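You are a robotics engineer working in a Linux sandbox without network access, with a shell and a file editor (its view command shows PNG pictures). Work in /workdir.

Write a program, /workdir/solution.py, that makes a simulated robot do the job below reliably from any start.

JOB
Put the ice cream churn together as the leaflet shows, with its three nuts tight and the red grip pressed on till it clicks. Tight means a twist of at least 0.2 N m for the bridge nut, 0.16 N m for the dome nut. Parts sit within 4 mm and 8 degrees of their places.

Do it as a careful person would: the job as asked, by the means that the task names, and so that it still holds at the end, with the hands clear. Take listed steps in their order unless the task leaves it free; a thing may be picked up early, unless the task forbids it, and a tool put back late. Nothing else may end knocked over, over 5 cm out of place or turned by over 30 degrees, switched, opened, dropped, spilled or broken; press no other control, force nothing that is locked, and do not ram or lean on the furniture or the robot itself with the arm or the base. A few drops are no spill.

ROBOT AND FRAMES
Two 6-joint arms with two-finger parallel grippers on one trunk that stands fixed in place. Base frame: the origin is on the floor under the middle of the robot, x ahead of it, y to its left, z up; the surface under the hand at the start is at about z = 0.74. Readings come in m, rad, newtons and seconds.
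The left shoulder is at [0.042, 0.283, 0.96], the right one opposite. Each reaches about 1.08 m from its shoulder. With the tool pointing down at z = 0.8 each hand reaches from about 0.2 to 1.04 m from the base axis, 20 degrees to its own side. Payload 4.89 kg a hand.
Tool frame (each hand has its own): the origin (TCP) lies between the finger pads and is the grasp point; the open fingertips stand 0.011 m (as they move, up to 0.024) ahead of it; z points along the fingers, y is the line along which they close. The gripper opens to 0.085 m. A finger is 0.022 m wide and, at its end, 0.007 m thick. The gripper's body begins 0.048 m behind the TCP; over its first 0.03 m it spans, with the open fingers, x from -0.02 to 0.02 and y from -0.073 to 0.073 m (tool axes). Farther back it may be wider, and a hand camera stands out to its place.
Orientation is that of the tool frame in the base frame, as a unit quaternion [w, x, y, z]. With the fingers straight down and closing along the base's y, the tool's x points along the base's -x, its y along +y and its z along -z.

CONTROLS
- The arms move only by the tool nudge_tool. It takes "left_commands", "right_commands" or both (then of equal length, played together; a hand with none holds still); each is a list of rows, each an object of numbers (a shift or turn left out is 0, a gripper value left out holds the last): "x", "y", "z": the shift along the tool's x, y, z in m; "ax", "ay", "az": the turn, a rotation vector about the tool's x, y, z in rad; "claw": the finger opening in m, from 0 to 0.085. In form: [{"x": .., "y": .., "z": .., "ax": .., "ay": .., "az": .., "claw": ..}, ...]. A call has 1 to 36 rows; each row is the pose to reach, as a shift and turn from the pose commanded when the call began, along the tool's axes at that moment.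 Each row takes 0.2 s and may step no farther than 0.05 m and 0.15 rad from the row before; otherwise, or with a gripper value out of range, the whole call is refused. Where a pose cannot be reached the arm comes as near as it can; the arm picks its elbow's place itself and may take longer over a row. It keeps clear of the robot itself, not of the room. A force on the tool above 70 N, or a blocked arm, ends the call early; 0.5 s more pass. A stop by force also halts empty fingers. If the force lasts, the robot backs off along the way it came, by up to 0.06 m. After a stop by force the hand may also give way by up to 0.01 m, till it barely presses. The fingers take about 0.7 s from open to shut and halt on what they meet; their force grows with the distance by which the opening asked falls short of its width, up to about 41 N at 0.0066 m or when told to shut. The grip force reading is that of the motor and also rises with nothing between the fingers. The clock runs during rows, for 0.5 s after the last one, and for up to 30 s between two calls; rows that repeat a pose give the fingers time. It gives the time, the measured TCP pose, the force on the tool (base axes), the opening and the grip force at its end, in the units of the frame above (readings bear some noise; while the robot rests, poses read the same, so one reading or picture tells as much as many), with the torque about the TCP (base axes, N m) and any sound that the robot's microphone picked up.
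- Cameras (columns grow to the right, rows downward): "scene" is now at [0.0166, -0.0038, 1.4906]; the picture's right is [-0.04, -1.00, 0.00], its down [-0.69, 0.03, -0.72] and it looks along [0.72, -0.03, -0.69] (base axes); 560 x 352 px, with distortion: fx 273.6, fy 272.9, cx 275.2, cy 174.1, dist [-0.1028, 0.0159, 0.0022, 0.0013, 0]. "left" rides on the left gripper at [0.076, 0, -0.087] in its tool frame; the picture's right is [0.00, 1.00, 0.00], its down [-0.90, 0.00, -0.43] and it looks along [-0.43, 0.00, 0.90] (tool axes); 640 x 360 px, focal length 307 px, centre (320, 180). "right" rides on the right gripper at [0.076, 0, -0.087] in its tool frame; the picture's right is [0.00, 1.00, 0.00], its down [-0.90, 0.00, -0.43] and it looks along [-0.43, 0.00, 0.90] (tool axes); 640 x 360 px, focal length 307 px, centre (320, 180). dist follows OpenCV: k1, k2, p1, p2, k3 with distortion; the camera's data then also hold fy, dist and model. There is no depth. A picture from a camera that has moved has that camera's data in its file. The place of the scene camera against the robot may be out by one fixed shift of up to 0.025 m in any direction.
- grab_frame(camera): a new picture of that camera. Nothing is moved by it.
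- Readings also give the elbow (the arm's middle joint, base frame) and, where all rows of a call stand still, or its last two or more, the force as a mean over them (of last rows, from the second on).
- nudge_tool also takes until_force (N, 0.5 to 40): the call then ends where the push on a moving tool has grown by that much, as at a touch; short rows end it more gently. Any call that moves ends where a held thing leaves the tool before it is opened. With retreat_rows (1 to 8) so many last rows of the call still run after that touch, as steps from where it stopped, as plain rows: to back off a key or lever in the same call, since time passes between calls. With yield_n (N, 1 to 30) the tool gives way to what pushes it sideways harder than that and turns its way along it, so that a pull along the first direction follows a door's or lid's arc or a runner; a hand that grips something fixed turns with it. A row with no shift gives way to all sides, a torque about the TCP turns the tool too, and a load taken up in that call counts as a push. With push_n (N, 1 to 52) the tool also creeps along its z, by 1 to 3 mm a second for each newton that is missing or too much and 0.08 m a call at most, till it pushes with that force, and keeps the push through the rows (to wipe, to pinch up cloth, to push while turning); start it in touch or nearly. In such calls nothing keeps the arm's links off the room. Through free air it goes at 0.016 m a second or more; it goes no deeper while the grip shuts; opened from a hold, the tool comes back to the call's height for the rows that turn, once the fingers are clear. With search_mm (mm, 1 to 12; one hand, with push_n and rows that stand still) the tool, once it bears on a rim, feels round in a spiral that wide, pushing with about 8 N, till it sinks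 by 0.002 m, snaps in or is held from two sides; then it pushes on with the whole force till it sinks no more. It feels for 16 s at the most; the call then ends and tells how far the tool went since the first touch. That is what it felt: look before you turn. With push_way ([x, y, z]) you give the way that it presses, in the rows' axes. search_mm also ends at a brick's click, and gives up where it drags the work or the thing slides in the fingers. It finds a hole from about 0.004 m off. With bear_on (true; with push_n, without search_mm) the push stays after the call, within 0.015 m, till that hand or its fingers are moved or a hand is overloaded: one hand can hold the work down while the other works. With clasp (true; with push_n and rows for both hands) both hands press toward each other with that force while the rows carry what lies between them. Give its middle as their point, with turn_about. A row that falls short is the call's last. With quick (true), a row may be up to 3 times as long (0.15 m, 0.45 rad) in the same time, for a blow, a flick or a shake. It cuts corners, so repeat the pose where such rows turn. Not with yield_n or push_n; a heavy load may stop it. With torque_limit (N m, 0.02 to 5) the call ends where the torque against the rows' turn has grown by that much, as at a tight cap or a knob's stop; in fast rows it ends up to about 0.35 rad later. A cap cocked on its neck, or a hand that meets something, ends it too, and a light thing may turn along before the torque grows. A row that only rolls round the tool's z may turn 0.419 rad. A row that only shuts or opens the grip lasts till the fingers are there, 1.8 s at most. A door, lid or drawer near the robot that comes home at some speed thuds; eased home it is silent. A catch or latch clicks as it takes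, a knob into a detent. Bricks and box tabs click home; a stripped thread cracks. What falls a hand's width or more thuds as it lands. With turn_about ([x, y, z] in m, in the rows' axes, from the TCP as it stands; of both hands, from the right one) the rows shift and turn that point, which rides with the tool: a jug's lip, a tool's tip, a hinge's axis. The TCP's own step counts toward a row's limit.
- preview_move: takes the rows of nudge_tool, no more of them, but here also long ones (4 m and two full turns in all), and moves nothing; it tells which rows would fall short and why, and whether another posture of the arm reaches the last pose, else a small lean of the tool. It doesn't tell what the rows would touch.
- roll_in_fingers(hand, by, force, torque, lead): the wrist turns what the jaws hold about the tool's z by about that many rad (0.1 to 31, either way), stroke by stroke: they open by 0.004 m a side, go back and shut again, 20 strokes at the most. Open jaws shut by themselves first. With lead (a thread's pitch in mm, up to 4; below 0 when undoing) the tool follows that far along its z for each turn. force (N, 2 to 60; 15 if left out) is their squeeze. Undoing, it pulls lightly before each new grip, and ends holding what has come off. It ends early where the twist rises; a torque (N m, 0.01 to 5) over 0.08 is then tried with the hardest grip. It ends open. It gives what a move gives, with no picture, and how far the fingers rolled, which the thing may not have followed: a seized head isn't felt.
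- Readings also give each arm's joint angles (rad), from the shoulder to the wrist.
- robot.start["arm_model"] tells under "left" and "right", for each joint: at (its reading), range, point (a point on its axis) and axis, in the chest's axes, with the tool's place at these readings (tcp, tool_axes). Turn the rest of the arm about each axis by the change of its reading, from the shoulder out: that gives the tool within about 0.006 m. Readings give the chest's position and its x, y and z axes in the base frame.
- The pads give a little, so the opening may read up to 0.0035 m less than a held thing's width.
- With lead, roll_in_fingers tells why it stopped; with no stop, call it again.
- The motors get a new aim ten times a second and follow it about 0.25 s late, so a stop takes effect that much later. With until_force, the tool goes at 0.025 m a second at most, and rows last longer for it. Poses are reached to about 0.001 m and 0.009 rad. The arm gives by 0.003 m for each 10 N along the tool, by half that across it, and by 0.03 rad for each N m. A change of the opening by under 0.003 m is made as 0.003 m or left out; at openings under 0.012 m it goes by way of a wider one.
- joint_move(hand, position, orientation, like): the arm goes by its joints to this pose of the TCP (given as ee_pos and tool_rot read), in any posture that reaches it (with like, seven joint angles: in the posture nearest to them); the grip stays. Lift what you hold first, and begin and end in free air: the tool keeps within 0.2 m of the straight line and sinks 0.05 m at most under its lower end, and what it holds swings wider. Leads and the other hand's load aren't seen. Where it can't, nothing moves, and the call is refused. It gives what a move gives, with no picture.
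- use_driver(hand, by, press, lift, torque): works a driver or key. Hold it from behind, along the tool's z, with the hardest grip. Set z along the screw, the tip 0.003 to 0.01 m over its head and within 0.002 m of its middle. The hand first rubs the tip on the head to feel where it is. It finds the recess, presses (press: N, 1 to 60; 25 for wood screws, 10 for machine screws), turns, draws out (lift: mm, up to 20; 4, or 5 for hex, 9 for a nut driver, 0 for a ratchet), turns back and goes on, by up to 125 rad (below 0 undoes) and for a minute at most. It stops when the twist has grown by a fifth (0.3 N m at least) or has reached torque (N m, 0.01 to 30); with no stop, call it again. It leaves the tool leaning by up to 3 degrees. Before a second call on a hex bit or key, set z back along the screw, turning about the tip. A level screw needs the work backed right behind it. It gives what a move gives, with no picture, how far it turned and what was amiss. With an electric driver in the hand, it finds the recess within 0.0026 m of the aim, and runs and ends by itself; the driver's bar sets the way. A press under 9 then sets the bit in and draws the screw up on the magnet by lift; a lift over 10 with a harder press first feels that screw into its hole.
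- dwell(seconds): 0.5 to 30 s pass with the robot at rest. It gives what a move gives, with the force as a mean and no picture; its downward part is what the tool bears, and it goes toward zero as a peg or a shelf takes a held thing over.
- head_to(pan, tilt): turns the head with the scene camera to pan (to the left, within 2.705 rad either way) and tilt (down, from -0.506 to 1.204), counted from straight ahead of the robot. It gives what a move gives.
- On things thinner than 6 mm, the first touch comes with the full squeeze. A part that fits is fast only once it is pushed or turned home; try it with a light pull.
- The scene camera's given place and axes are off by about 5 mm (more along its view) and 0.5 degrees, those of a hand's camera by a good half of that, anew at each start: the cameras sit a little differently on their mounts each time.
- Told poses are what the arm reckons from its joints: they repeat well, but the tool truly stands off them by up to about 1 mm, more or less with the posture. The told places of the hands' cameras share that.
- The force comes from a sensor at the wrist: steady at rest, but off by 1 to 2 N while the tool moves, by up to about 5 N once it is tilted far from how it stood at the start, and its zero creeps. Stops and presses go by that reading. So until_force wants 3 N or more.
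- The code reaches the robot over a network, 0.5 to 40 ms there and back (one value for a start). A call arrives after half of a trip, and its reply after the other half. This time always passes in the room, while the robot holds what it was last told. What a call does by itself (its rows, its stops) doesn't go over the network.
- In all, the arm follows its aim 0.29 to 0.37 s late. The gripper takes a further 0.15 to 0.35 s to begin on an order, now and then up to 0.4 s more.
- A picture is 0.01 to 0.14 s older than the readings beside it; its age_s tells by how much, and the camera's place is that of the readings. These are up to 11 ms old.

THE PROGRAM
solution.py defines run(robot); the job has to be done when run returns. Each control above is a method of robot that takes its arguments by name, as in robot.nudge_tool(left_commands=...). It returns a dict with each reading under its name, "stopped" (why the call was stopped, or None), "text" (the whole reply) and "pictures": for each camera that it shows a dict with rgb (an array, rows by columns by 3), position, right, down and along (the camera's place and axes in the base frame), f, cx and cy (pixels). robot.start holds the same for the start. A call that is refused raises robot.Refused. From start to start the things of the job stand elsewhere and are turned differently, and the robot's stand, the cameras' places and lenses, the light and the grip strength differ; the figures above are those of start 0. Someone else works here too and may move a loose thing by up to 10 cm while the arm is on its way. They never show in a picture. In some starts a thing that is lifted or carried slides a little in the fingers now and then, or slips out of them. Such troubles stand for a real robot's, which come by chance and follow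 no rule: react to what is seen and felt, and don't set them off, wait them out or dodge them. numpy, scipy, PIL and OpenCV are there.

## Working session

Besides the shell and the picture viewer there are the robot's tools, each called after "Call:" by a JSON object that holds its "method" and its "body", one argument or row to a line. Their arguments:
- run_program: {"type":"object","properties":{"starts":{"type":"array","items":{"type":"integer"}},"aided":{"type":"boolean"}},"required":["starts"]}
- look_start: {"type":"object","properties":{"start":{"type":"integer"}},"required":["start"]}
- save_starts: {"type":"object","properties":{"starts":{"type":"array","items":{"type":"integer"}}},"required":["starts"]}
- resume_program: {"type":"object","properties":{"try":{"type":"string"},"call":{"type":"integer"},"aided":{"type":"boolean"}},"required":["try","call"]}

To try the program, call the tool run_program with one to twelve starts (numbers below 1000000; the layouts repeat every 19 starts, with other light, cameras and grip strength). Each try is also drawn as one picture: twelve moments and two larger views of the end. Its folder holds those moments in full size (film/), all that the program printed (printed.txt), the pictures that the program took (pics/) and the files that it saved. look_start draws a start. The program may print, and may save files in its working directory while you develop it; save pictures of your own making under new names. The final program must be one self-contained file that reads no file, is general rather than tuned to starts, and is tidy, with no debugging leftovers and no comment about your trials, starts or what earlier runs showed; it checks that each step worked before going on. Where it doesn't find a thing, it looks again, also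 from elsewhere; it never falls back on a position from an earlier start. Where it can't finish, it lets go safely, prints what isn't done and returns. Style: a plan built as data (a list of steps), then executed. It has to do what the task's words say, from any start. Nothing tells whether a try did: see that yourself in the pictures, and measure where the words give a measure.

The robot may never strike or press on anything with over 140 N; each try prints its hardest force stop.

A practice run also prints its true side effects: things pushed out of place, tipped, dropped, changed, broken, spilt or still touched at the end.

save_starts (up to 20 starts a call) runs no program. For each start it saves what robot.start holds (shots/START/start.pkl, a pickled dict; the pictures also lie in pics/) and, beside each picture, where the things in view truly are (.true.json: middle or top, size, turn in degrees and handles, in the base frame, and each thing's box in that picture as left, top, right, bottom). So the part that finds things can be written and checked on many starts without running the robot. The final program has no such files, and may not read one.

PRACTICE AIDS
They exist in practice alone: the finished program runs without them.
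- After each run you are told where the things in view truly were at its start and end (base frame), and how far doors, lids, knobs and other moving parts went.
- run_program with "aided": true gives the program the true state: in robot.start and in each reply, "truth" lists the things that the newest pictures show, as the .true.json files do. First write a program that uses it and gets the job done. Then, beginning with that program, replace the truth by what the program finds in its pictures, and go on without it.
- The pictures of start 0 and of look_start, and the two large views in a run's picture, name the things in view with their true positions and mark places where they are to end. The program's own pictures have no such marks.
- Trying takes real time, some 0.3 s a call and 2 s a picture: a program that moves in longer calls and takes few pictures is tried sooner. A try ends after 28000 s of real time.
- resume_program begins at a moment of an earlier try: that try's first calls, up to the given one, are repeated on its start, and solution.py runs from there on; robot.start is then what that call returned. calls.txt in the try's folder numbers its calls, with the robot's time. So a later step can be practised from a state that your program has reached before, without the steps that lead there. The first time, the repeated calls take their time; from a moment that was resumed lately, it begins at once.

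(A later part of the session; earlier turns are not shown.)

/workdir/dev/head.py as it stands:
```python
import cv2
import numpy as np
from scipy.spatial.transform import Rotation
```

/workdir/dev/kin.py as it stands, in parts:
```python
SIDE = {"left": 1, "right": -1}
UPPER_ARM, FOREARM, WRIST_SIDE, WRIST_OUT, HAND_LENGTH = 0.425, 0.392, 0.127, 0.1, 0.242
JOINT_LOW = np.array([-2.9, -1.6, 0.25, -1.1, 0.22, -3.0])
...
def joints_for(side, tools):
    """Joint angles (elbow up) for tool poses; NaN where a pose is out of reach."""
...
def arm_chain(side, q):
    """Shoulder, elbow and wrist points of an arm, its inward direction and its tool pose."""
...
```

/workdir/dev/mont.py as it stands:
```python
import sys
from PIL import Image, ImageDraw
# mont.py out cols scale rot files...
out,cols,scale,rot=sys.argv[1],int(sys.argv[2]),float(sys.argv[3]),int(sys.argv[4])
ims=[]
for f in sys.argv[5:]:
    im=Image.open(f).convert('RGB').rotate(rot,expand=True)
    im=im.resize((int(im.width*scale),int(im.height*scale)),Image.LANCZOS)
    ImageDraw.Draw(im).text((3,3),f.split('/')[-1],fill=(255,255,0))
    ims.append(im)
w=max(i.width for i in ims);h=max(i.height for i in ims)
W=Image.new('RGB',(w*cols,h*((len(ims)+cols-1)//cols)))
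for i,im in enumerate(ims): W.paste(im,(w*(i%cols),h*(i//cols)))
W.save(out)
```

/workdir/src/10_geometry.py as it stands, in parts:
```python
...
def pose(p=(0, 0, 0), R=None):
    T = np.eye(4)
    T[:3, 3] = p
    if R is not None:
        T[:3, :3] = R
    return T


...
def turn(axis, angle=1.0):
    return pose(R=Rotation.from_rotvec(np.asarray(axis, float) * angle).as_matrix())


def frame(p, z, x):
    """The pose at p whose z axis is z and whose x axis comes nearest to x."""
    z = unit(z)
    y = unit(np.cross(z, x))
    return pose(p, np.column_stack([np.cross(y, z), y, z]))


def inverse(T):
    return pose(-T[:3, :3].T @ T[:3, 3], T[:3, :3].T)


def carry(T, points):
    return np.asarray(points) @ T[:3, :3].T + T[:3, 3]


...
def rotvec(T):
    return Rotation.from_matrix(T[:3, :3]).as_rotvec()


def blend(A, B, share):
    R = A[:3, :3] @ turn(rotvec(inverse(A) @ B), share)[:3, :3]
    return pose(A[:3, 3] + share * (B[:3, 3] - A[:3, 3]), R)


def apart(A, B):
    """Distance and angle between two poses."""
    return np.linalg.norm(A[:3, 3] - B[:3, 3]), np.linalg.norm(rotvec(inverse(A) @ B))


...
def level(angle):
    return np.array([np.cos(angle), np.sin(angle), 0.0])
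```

```bash
cd /workdir; sed -i 's/0.425, 0.392, 0.127, 0.1, 0.242/0.425, 0.392, 0.134, 0.1, 0.242/' dev/kin.py
cat > dev/base1.py <<'EOF'
import pickle, time
MOUNT = pose((0.0764, 0, -0.0863), [[0, -0.90266, -0.43036], [1, 0, 0], [0, -0.43036, 0.90266]])
def q2T(p,q): return pose(p,Rotation.from_quat([q[1],q[2],q[3],q[0]]).as_matrix())
class Bot:
    def __init__(s,robot):
        s.r=robot; s.last=robot.start; s.shots=[]
    def T(s,h): return q2T(s.last[h+'_ee_pos'],s.last[h+'_tool_rot'])
    def send(s,h,poses,claw=None,**kw):
        T0=inverse(s.T(h)); rows=[]
        for T in poses:
            D=T0@T; r=dict(zip(('x','y','z','ax','ay','az'),map(float,np.r_[D[:3,3],rotvec(D)])))
            if claw is not None: r['claw']=claw
            rows.append(r)
        s.last=s.r.nudge_tool(**{h+'_commands':rows},**kw)
        if s.last['stopped']: print('stopped:',s.last['stopped'])
        return s.last
    def line(s,h,T,claw=None,step=0.04,hold=1,**kw):
        T0=s.T(h); d,a=apart(T0,T); n=int(max(1,np.ceil(d/step),np.ceil(a/0.13)))
        return s.send(h,[blend(T0,T,i/n) for i in range(1,n+1)]+[T]*hold,claw,**kw)
    def go(s,h,T,claw=None):
        while True:
            T0=s.T(h); q0=joints_for(h,T0); q1=joints_for(h,T)
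            if not np.isfinite(q0).all(): q0=np.delete(s.last[h+'_joint angles'],2)
            assert np.isfinite(q1).all(),('unreachable',T)
            n=int(max(1,np.ceil(apart(T0,T)[0]/0.04),np.ceil(np.abs(q1-q0).sum()/0.14)))
            P=[pose(blend(T0,T,i/n)[:3,3],arm_chain(h,q0+(q1-q0)*i/n)[2][:3,:3]) for i in range(1,n+1)]
            if n>16 and np.abs(q1-q0).sum()>2.5:
                s.send(h,P[:17],claw); continue
            return s.send(h,P+[T],claw)
    def shot(s,h,tag=''):
        r=s.r.grab_frame(camera=h); p=dict(r['pictures'][h])
        p.update(hand=h,tag=tag,truth=r.get('truth'),state={k:v for k,v in s.last.items() if k not in('pictures','truth','text')})
        s.shots.append(p); return p
    def view(s,h,target,dist,az,el,roll=0.0,tag='',claw=None):
        along=-(np.cos(el)*level(az)+np.sin(el)*Z)
        up=-np.sin(el)*level(az)+np.cos(el)*Z
        C=frame(np.array(target)-along*dist,along,np.cross(up,along))@turn(Z,roll)
        T=C@inverse(MOUNT)
        if not np.isfinite(joints_for(h,T)).all():
            print('skip',h,tag,az,el,roll); return
        s.go(h,T,claw); print(tag,'err',np.round(apart(s.T(h),T),4))
        return s.shot(h,tag)
    def save(s,name='shots.pkl'): pickle.dump(s.shots,open(name,'wb'))
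EOF
cat dev/head.py src/10_geometry.py dev/kin.py dev/base1.py > solution.py; cat >> solution.py <<'EOF'
import os
def run(robot):
    print(os.getcwd(), os.path.exists('/workdir/dev/kin.py'))
    b=Bot(robot); t0=time.time()
    # right gripper seen by the left camera
    P=np.array([0.68,-0.08,1.05])
    b.go('right',frame(P,-Z,level(np.pi/4+np.pi)))
    for w in (0.085,0.06,0.04,0.02,0.0):
        b.line('right',b.T('right'),claw=w,hold=7)
        print(b.last['right_grip_width'],b.last['right_grasp_force'])
        if w==0.085: b.view('left',P+[0,0,0.06],0.33,np.pi*0.75,0.15,tag='side')
        else: b.shot('left','side')
        b.shot('right','own')
    b.go('right',frame(P,-Z,level(np.pi*0.75)))
    for w in (0.0,0.02,0.04,0.06,0.085):
        b.line('right',b.T('right'),claw=w,hold=7)
        print(b.last['right_grip_width'],b.last['right_grasp_force'])
        b.shot('left','front')
    b.go('right',frame([0.6,-0.4,1.1],-Z,-X))
    b.go('left',frame([0.6,0.3,1.1],-Z,-X))
    tub=[0.8,-0.005,0.82]
    for h in ('left','right'):
        s=SIDE[h]
        for az,el,roll,d in ((np.pi,1.5,0,0.3),(np.pi,1.0,0,0.3),(np.pi-s*1.2,1.1,0,0.3),(np.pi+s*1.0,1.1,0,0.3),(np.pi-s*2.2,1.2,0,0.3),(np.pi-s*0.5,1.3,2.5*s,0.3),(np.pi-s*.6,0.6,0,0.3),(np.pi,1.3,0,0.22)):
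            b.view(h,tub,d,az,el,roll,tag='tub')
        b.go(h,frame([0.6,0.35*s,1.1],-Z,-X))
    b.save(); print('real',time.time()-t0)
EOF
```

```text
(no output)
```

Call:
{"method": "run_program", "body": {
  "starts": [10],
  "aided": true
}}

```text
start 10: the program ran to its end; ended at 142 s after 73 calls; force stops 0; side effects: none; picture: runs/004_start10/film.png
truly, at the start (base frame, m): churn tub middle [0.8, -0.005, 0.82], turned -93.0 degrees; cream can middle [0.925, 0.229, 0.798], turned -52.0 degrees; freezer pack middle [0.871, 0.534, 0.762], turned -82.0 degrees; freezer pack middle [0.774, 0.545, 0.762], turned 103.0 degrees; freezer pack middle [1.011, 0.389, 0.749], turned 87.0 degrees; freezer pack middle [0.836, 0.311, 0.795], turned 94.0 degrees; churn dasher middle [0.821, -0.215, 0.836], turned 93.0 degrees; rim ring middle [0.754, 0.206, 0.754], turned 153.0 degrees; churn lid middle [0.745, 0.38, 0.76], turned -90.0 degrees; churn bridge middle [0.652, 0.32, 0.761], turned -90.0 degrees; brass bush middle [0.815, -0.412, 0.758], turned -122.0 degrees; short spacer middle [0.728, -0.337, 0.754], turned 49.0 degrees; churn crank middle [0.625, -0.174, 0.764], turned 102.0 degrees; bridge nut middle [0.838, -0.314, 0.757], turned 101.0 degrees; bridge nut middle [0.611, -0.314, 0.751], turned -142.0 degrees; dome nut middle [0.737, -0.417, 0.758], turned -118.0 degrees
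truly, at the end (base frame, m): churn tub middle [0.8, -0.005, 0.82], turned -93.0 degrees; cream can middle [0.925, 0.229, 0.798], turned -52.0 degrees; freezer pack middle [0.871, 0.534, 0.762], turned -82.0 degrees; freezer pack middle [0.774, 0.545, 0.762], turned 103.0 degrees; freezer pack middle [1.011, 0.389, 0.749], turned 87.0 degrees; freezer pack middle [0.836, 0.311, 0.795], turned 94.0 degrees; churn dasher middle [0.821, -0.215, 0.836], turned 93.0 degrees; rim ring middle [0.754, 0.206, 0.754], turned 153.0 degrees; churn lid middle [0.745, 0.38, 0.76], turned -90.0 degrees; churn bridge middle [0.652, 0.32, 0.761], turned -90.0 degrees; brass bush middle [0.815, -0.412, 0.758], turned -122.0 degrees; short spacer middle [0.728, -0.337, 0.754], turned 49.0 degrees; churn crank middle [0.625, -0.174, 0.764], turned 102.0 degrees; bridge nut middle [0.838, -0.314, 0.757], turned 101.0 degrees; bridge nut middle [0.611, -0.314, 0.751], turned -142.0 degrees; dome nut middle [0.737, -0.417, 0.758], turned -118.0 degrees
/workdir/runs/004_start10 True
0.0852 0.1
side err [0.0003 0.0045]
0.0603 0.0
0.0405 0.1
0.0204 0.0
0.0 26.6
0.0 26.9
0.0201 0.0
0.0399 0.0
0.06 0.0
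0.0849 0.3
skip left tub 3.141592653589793 1.5 0
tub err [0.0016 0.004 ]
tub err [0.0007 0.0113]
tub err [0.0009 0.0092]
tub err [0.001  0.0044]
tub err [0.0006 0.0055]
tub err [0.0011 0.0037]
skip left tub 3.141592653589793 1.3 0
skip right tub 3.141592653589793 1.5 0
tub err [0.0003 0.0082]
tub err [0.0002 0.0057]
tub err [0.0005 0.003 ]
tub err [0.0007 0.0063]
tub err [0.0006 0.0035]
tub err [0.0006 0.0039]
tub err [0.0012 0.0022]
real 95.92434358596802
```

```bash
cd /workdir; ls runs/004*; P=$(ls -d runs/004*)/pics; F=($(ls $P/*.png | grep -v 000_)); python3 dev/mont.py v/a.png 2 1.3 180 ${F[0]} ${F[8]} ${F[10]} ${F[12]} ${F[14]} ${F[9]}
```

```text
calls.txt
film
film.png
pics
printed.txt
shots.pkl
solution.py
```

View /workdir/v/a.png

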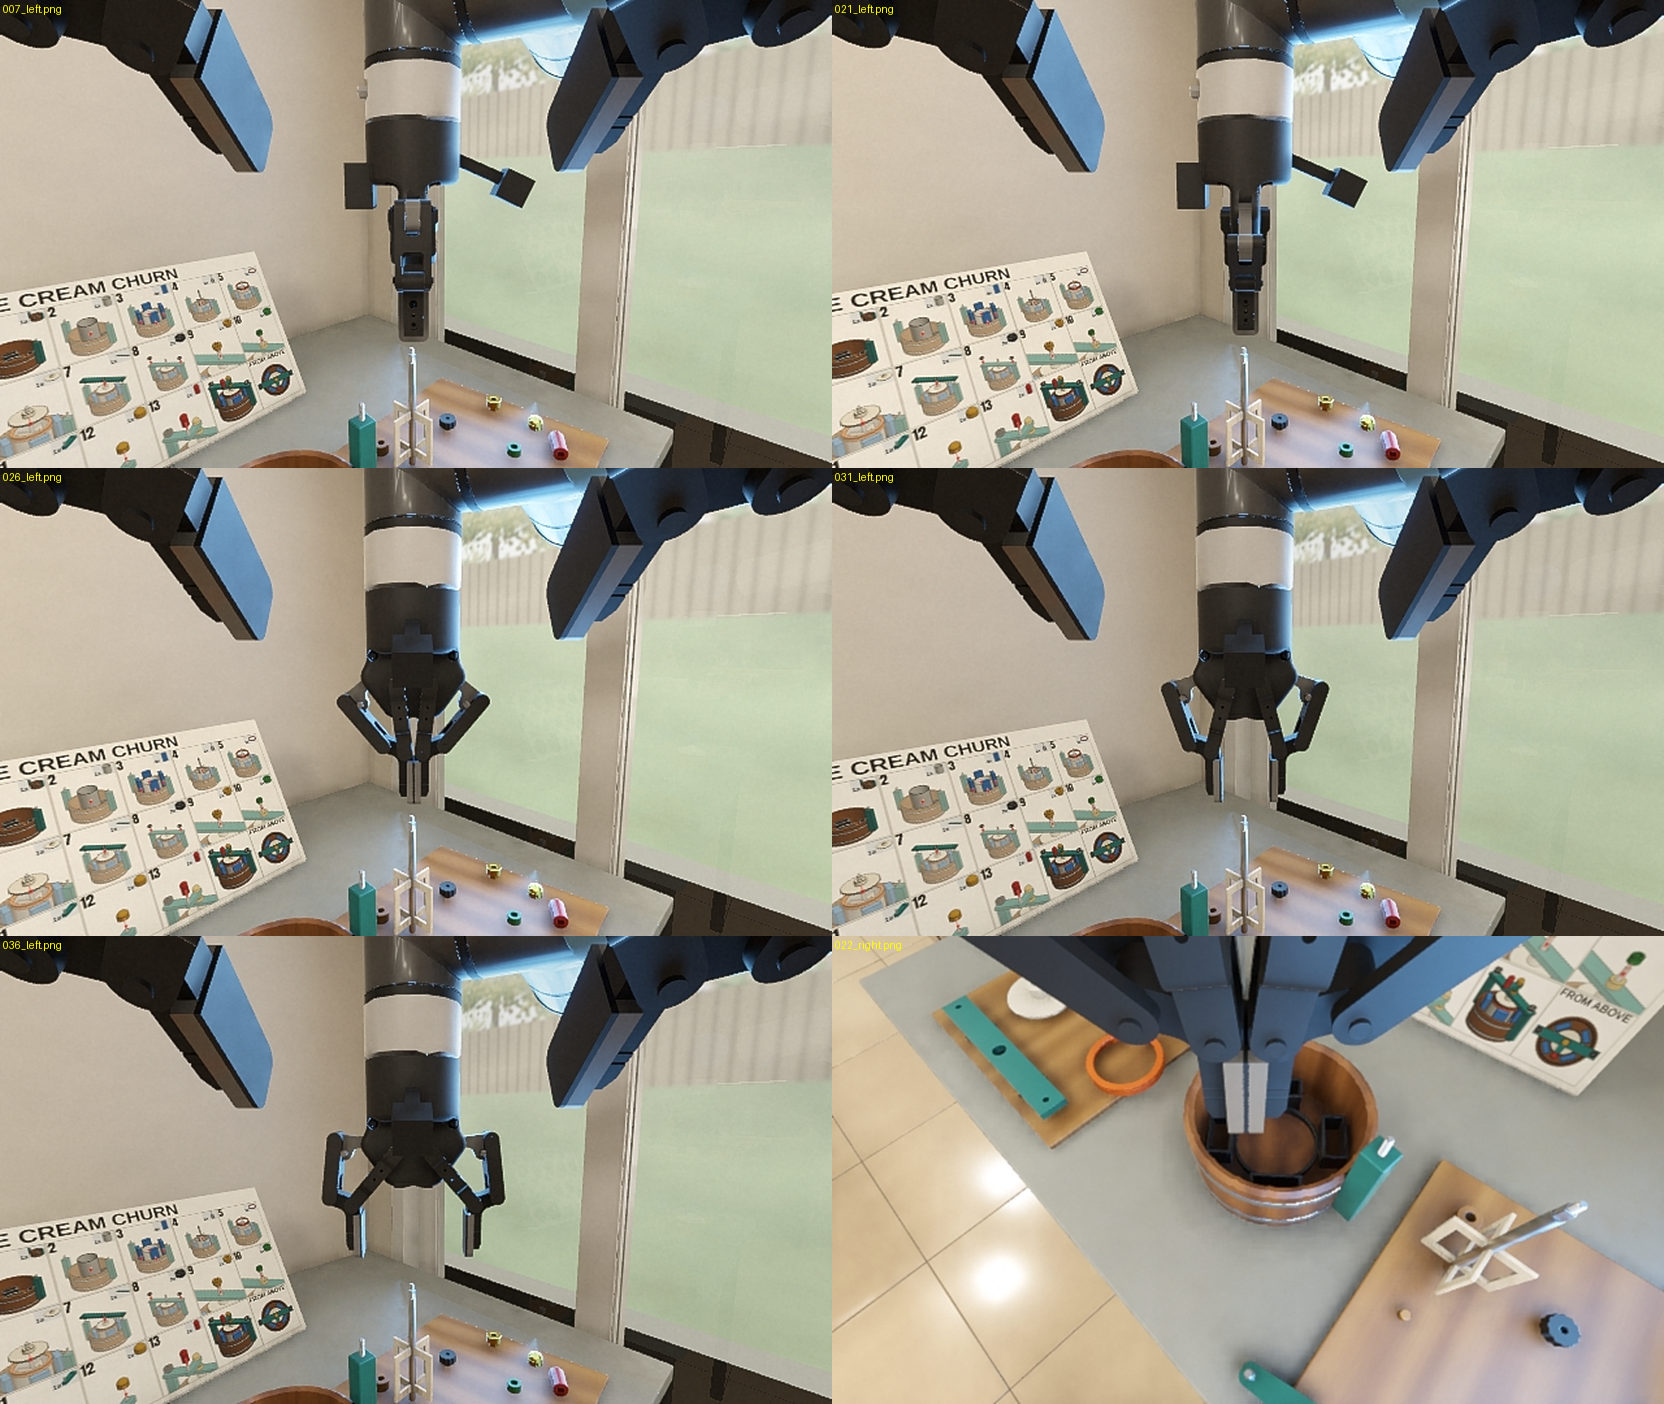

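```bash
cd /workdir; cat dev/head.py src/10_geometry.py dev/kin.py dev/base1.py > dev/lib0.py; cat >> dev/lib0.py <<'EOF'
def cam(s): return pose(s['position'],np.column_stack([s['right'],s['down'],s['along']]))
def proj(C,P,f=307.4):
    q=carry(inverse(C),P); return q[...,:2]/q[...,2:]*f+[319.5,179.5]
def ortho(s,o,u,v,ur,vr,k=4,C=None,grid=10):
    "k px per mm"
    C=cam(s) if C is None else C
    a=np.arange(ur[0],ur[1],1/k); b=np.arange(vr[0],vr[1],1/k)
    P=o+a[None,:,None]*u*1e-3+b[:,None,None]*v*1e-3
    uv=proj(C,P).astype(np.float32)
    im=cv2.remap(s['rgb'],uv[...,0],uv[...,1],cv2.INTER_CUBIC)
    ov=im.copy()
    for t in range(int(np.ceil(ur[0]/grid))*grid,ur[1],grid):
        x=int((t-ur[0])*k); cv2.line(ov,(x,0),(x,im.shape[0]),(255,0,0) if t==0 else (255,255,0),1)
    for t in range(int(np.ceil(vr[0]/grid))*grid,vr[1],grid):
        y=int((t-vr[0])*k); cv2.line(ov,(0,y),(im.shape[1],y),(255,0,0) if t==0 else (255,255,0),1)
    im=cv2.addWeighted(im,.7,ov,.3,0)
    for t in range(int(np.ceil(ur[0]/grid))*grid,ur[1],grid):
        if (t//grid)%2==0: cv2.putText(im,str(t),(int((t-ur[0])*k),10),0,.35,(255,0,0))
    for t in range(int(np.ceil(vr[0]/grid))*grid,vr[1],grid):
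        if (t//grid)%2==0: cv2.putText(im,str(t),(0,int((t-vr[0])*k)),0,.35,(255,0,0))
    return im
def savei(n,im): cv2.imwrite(n,im[...,::-1])
EOF
cat > /tmp/a.py <<'EOF'
import sys; sys.path.insert(0,'/workdir/dev')
from lib0 import *
S=pickle.load(open('runs/004_start10/shots.pkl','rb'))
print([(i,s['tag']) for i,s in enumerate(S)])
ims=[]
for i,ax in ((0,0),(10,1),(12,1),(14,1)):
    s=S[i]; T=q2T(s['state']['right_ee_pos'],s['state']['right_tool_rot'])
    s=dict(s); s['rgb']=(255*(s['rgb']/255.)**0.6).astype(np.uint8)
    ims.append(ortho(s,T[:3,3],T[:3,ax],T[:3,2],(-65,105) if ax==0 else (-85,85),(-160,35),4))
savei('v/a.png',np.vstack([np.hstack(ims[:2]),np.hstack(ims[2:])]))
M=[]
for s in S:
    h=s['hand']; T=q2T(s['state'][h+'_ee_pos'],s['state'][h+'_tool_rot']); M.append(inverse(T)@cam(s))
    print(h,s['age_s'],(M[-1][:3,3]*1e3).round(1),(rotvec(inverse(MOUNT)@M[-1])*1e3).round(1))
EOF
python3 /tmp/a.py
```

```text
[(0, 'side'), (1, 'own'), (2, 'side'), (3, 'own'), (4, 'side'), (5, 'own'), (6, 'side'), (7, 'own'), (8, 'side'), (9, 'own'), (10, 'front'), (11, 'front'), (12, 'front'), (13, 'front'), (14, 'front'), (15, 'tub'), (16, 'tub'), (17, 'tub'), (18, 'tub'), (19, 'tub'), (20, 'tub'), (21, 'tub'), (22, 'tub'), (23, 'tub'), (24, 'tub'), (25, 'tub'), (26, 'tub'), (27, 'tub')]
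left 0.023 [ 76.8  -0.  -86.7] [ 0.9  2.1 -1. ]
right 0.03 [ 76.2   0.5 -86.5] [ 0.6 -0.4 -0.1]
left 0.052 [ 76.9   0.2 -86.6] [-0.1 -0.9 -1.4]
right 0.025 [ 76.1   0.4 -86.4] [ 0.5 -0.3 -0.1]
left 0.047 [ 76.9   0.2 -86.6] [-0.1 -0.9 -1.4]
right 0.03 [ 76.2   0.5 -86.4] [ 0.6 -0.4 -0.1]
left 0.041 [ 76.9   0.2 -86.6] [-0.1 -0.9 -1.4]
right 0.025 [ 76.2   0.5 -86.4] [ 0.6 -0.4 -0.1]
left 0.046 [ 76.9   0.2 -86.6] [-0.1 -0.9 -1.4]
right 0.02 [ 76.2   0.5 -86.4] [ 0.6 -0.4 -0.1]
left 0.03 [ 76.9   0.3 -86.5] [-0.1 -0.9 -1.4]
left 0.038 [ 76.9   0.3 -86.5] [-0.1 -0.9 -1.4]
left 0.022 [ 76.9   0.3 -86.5] [-0.1 -0.9 -1.4]
left 0.03 [ 76.9   0.3 -86.5] [-0.1 -0.9 -1.4]
left 0.028 [ 76.9   0.3 -86.5] [-0.1 -0.9 -1.4]
left 0.049 [ 76.3   0.8 -86. ] [ 0.4  0.3 -0.9]
left 0.037 [ 76.6   0.3 -86.2] [ 1.6 -0.1  1.4]
left 0.046 [ 76.    0.3 -86.2] [ 0.4  0.  -0.8]
left 0.046 [ 76.8  -0.3 -86.1] [ 0.7 -0.  -1.4]
left 0.023 [ 75.9  -0.7 -86.5] [ 0.6 -0.5 -0.4]
left 0.021 [ 76.8   0.2 -86.3] [ 0.8  1.2 -0.4]
right 0.04 [ 76.4   0.2 -86.5] [1.4 0.4 2.1]
right 0.028 [ 76.    0.3 -86.6] [ 0.9  0.4 -0.4]
right 0.037 [ 76.6   0.3 -86.4] [ 0.5 -0.2 -0.8]
right 0.027 [ 76.1  -0.5 -86.6] [-1.6  1.3  0. ]
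right 0.027 [ 76.2  -0.2 -86.6] [-0.3 -1.5 -0.6]
right 0.036 [ 76.3   0.2 -86.2] [0.2 0.9 1.1]
right 0.035 [ 76.4   0.1 -86.4] [-0.2  0.9 -0.2]
```

View /workdir/v/a.png

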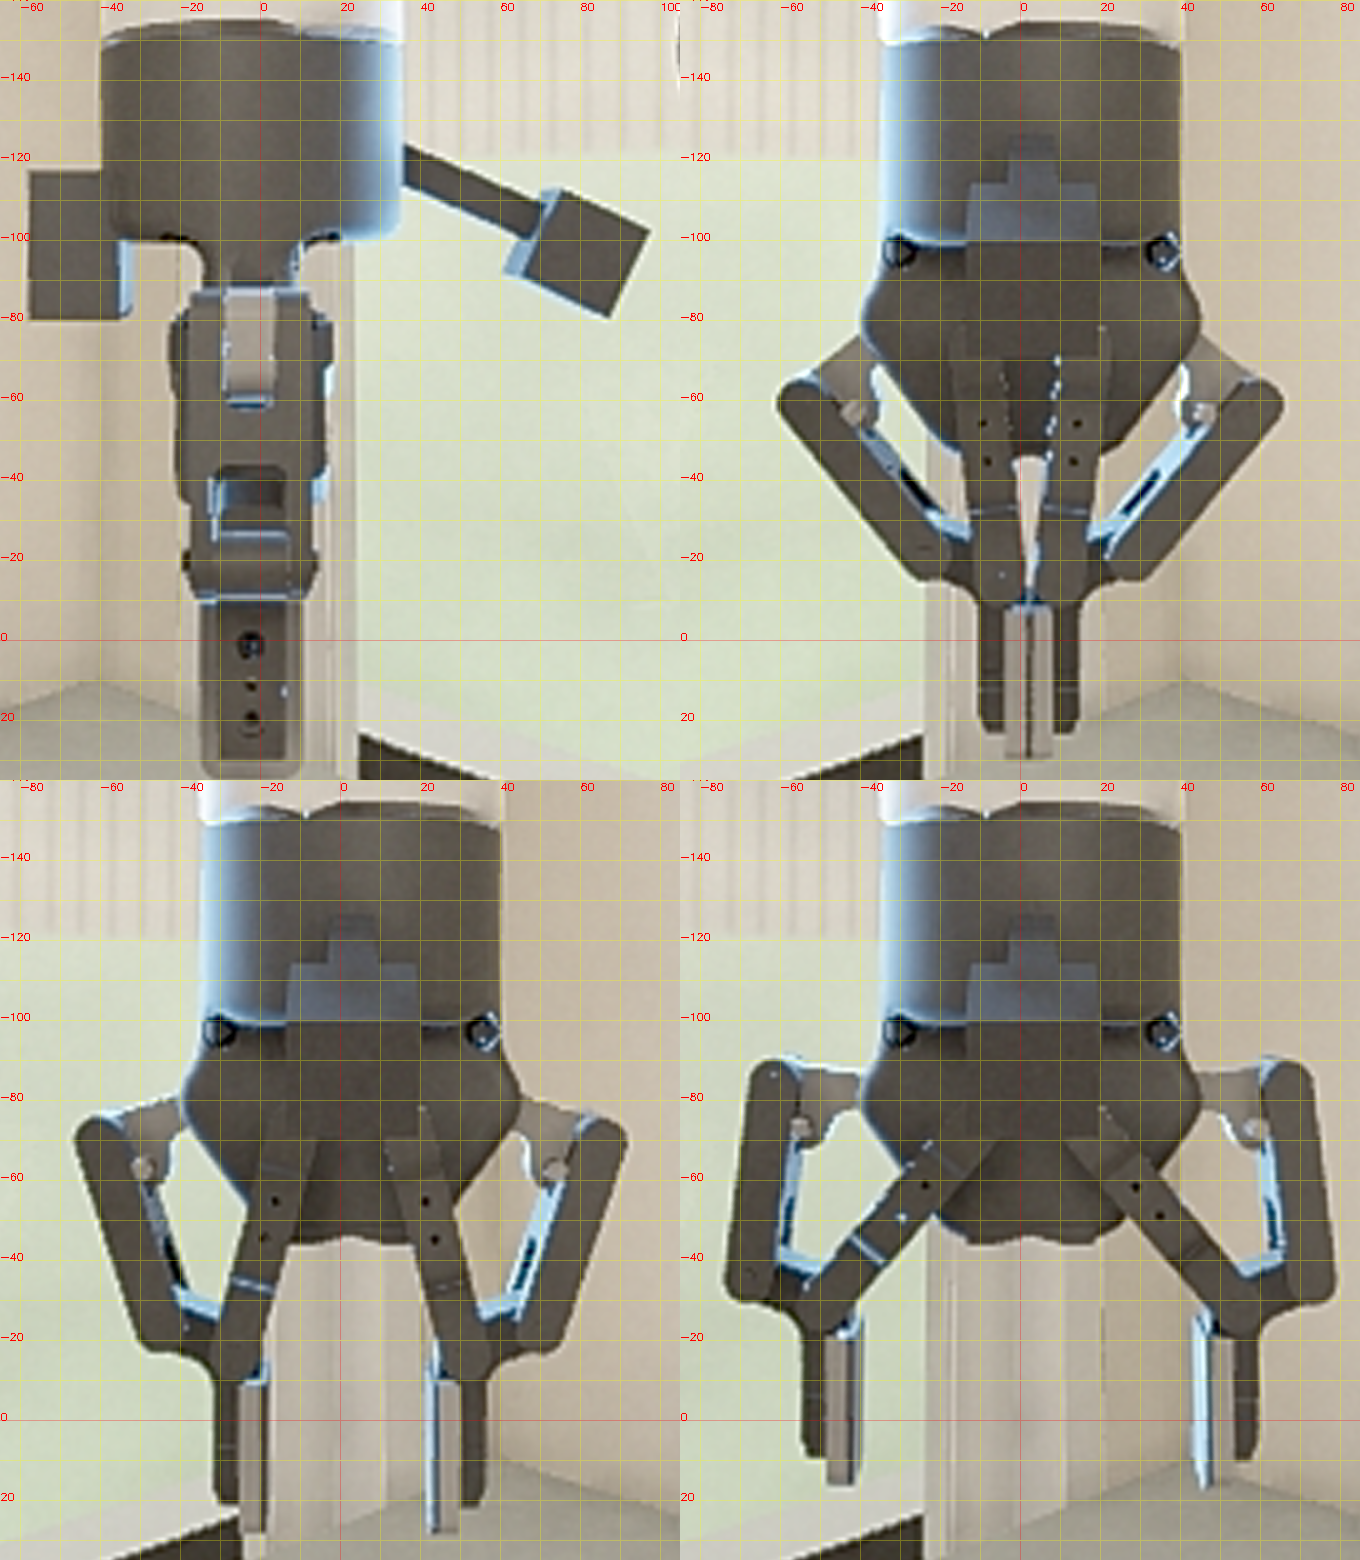

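```bash
cd /workdir
cat > /tmp/a.py <<'EOF'
import sys; sys.path.insert(0,'/workdir/dev')
from lib0 import *
import json,glob
S=pickle.load(open('runs/004_start10/shots.pkl','rb'))
seen={}
for s in S:
    for t in s['truth']: seen[t['name']]=t
for k in seen:
    if k in('crank grip','churn leaflet') or 'board' in k: print(seen[k])
print(list(seen))
T=pose((0.8,-0.005,0.74))@turn(Z,np.radians(-93))
ims=[ortho(S[20],T[:3,3]+[0,0,0.0],T[:3,0],T[:3,2]*-1,(-130,130),(-170,20),3),ortho(S[15],T[:3,3],T[:3,0],T[:3,2]*-1,(-130,130),(-170,20),3)]
ims2=[ortho(S[19],T[:3,3]+[0,0,0.03],T[:3,0],-T[:3,1],(-130,130),(-95,95),3),ortho(S[18],T[:3,3]+[0,0,0.08],T[:3,0],-T[:3,1],(-130,130),(-95,95),3)]
im=np.vstack([np.hstack(ims),np.hstack(ims2)])
savei('v/a.png',(255*(im/255.)**0.7).astype(np.uint8))
EOF
python3 /tmp/a.py
```

```text
['churn tub', 'cream can', 'freezer pack', 'churn dasher', 'rim ring', 'churn lid', 'churn bridge', 'brass bush', 'short spacer', 'churn crank', 'bridge nut', 'dome nut']
```

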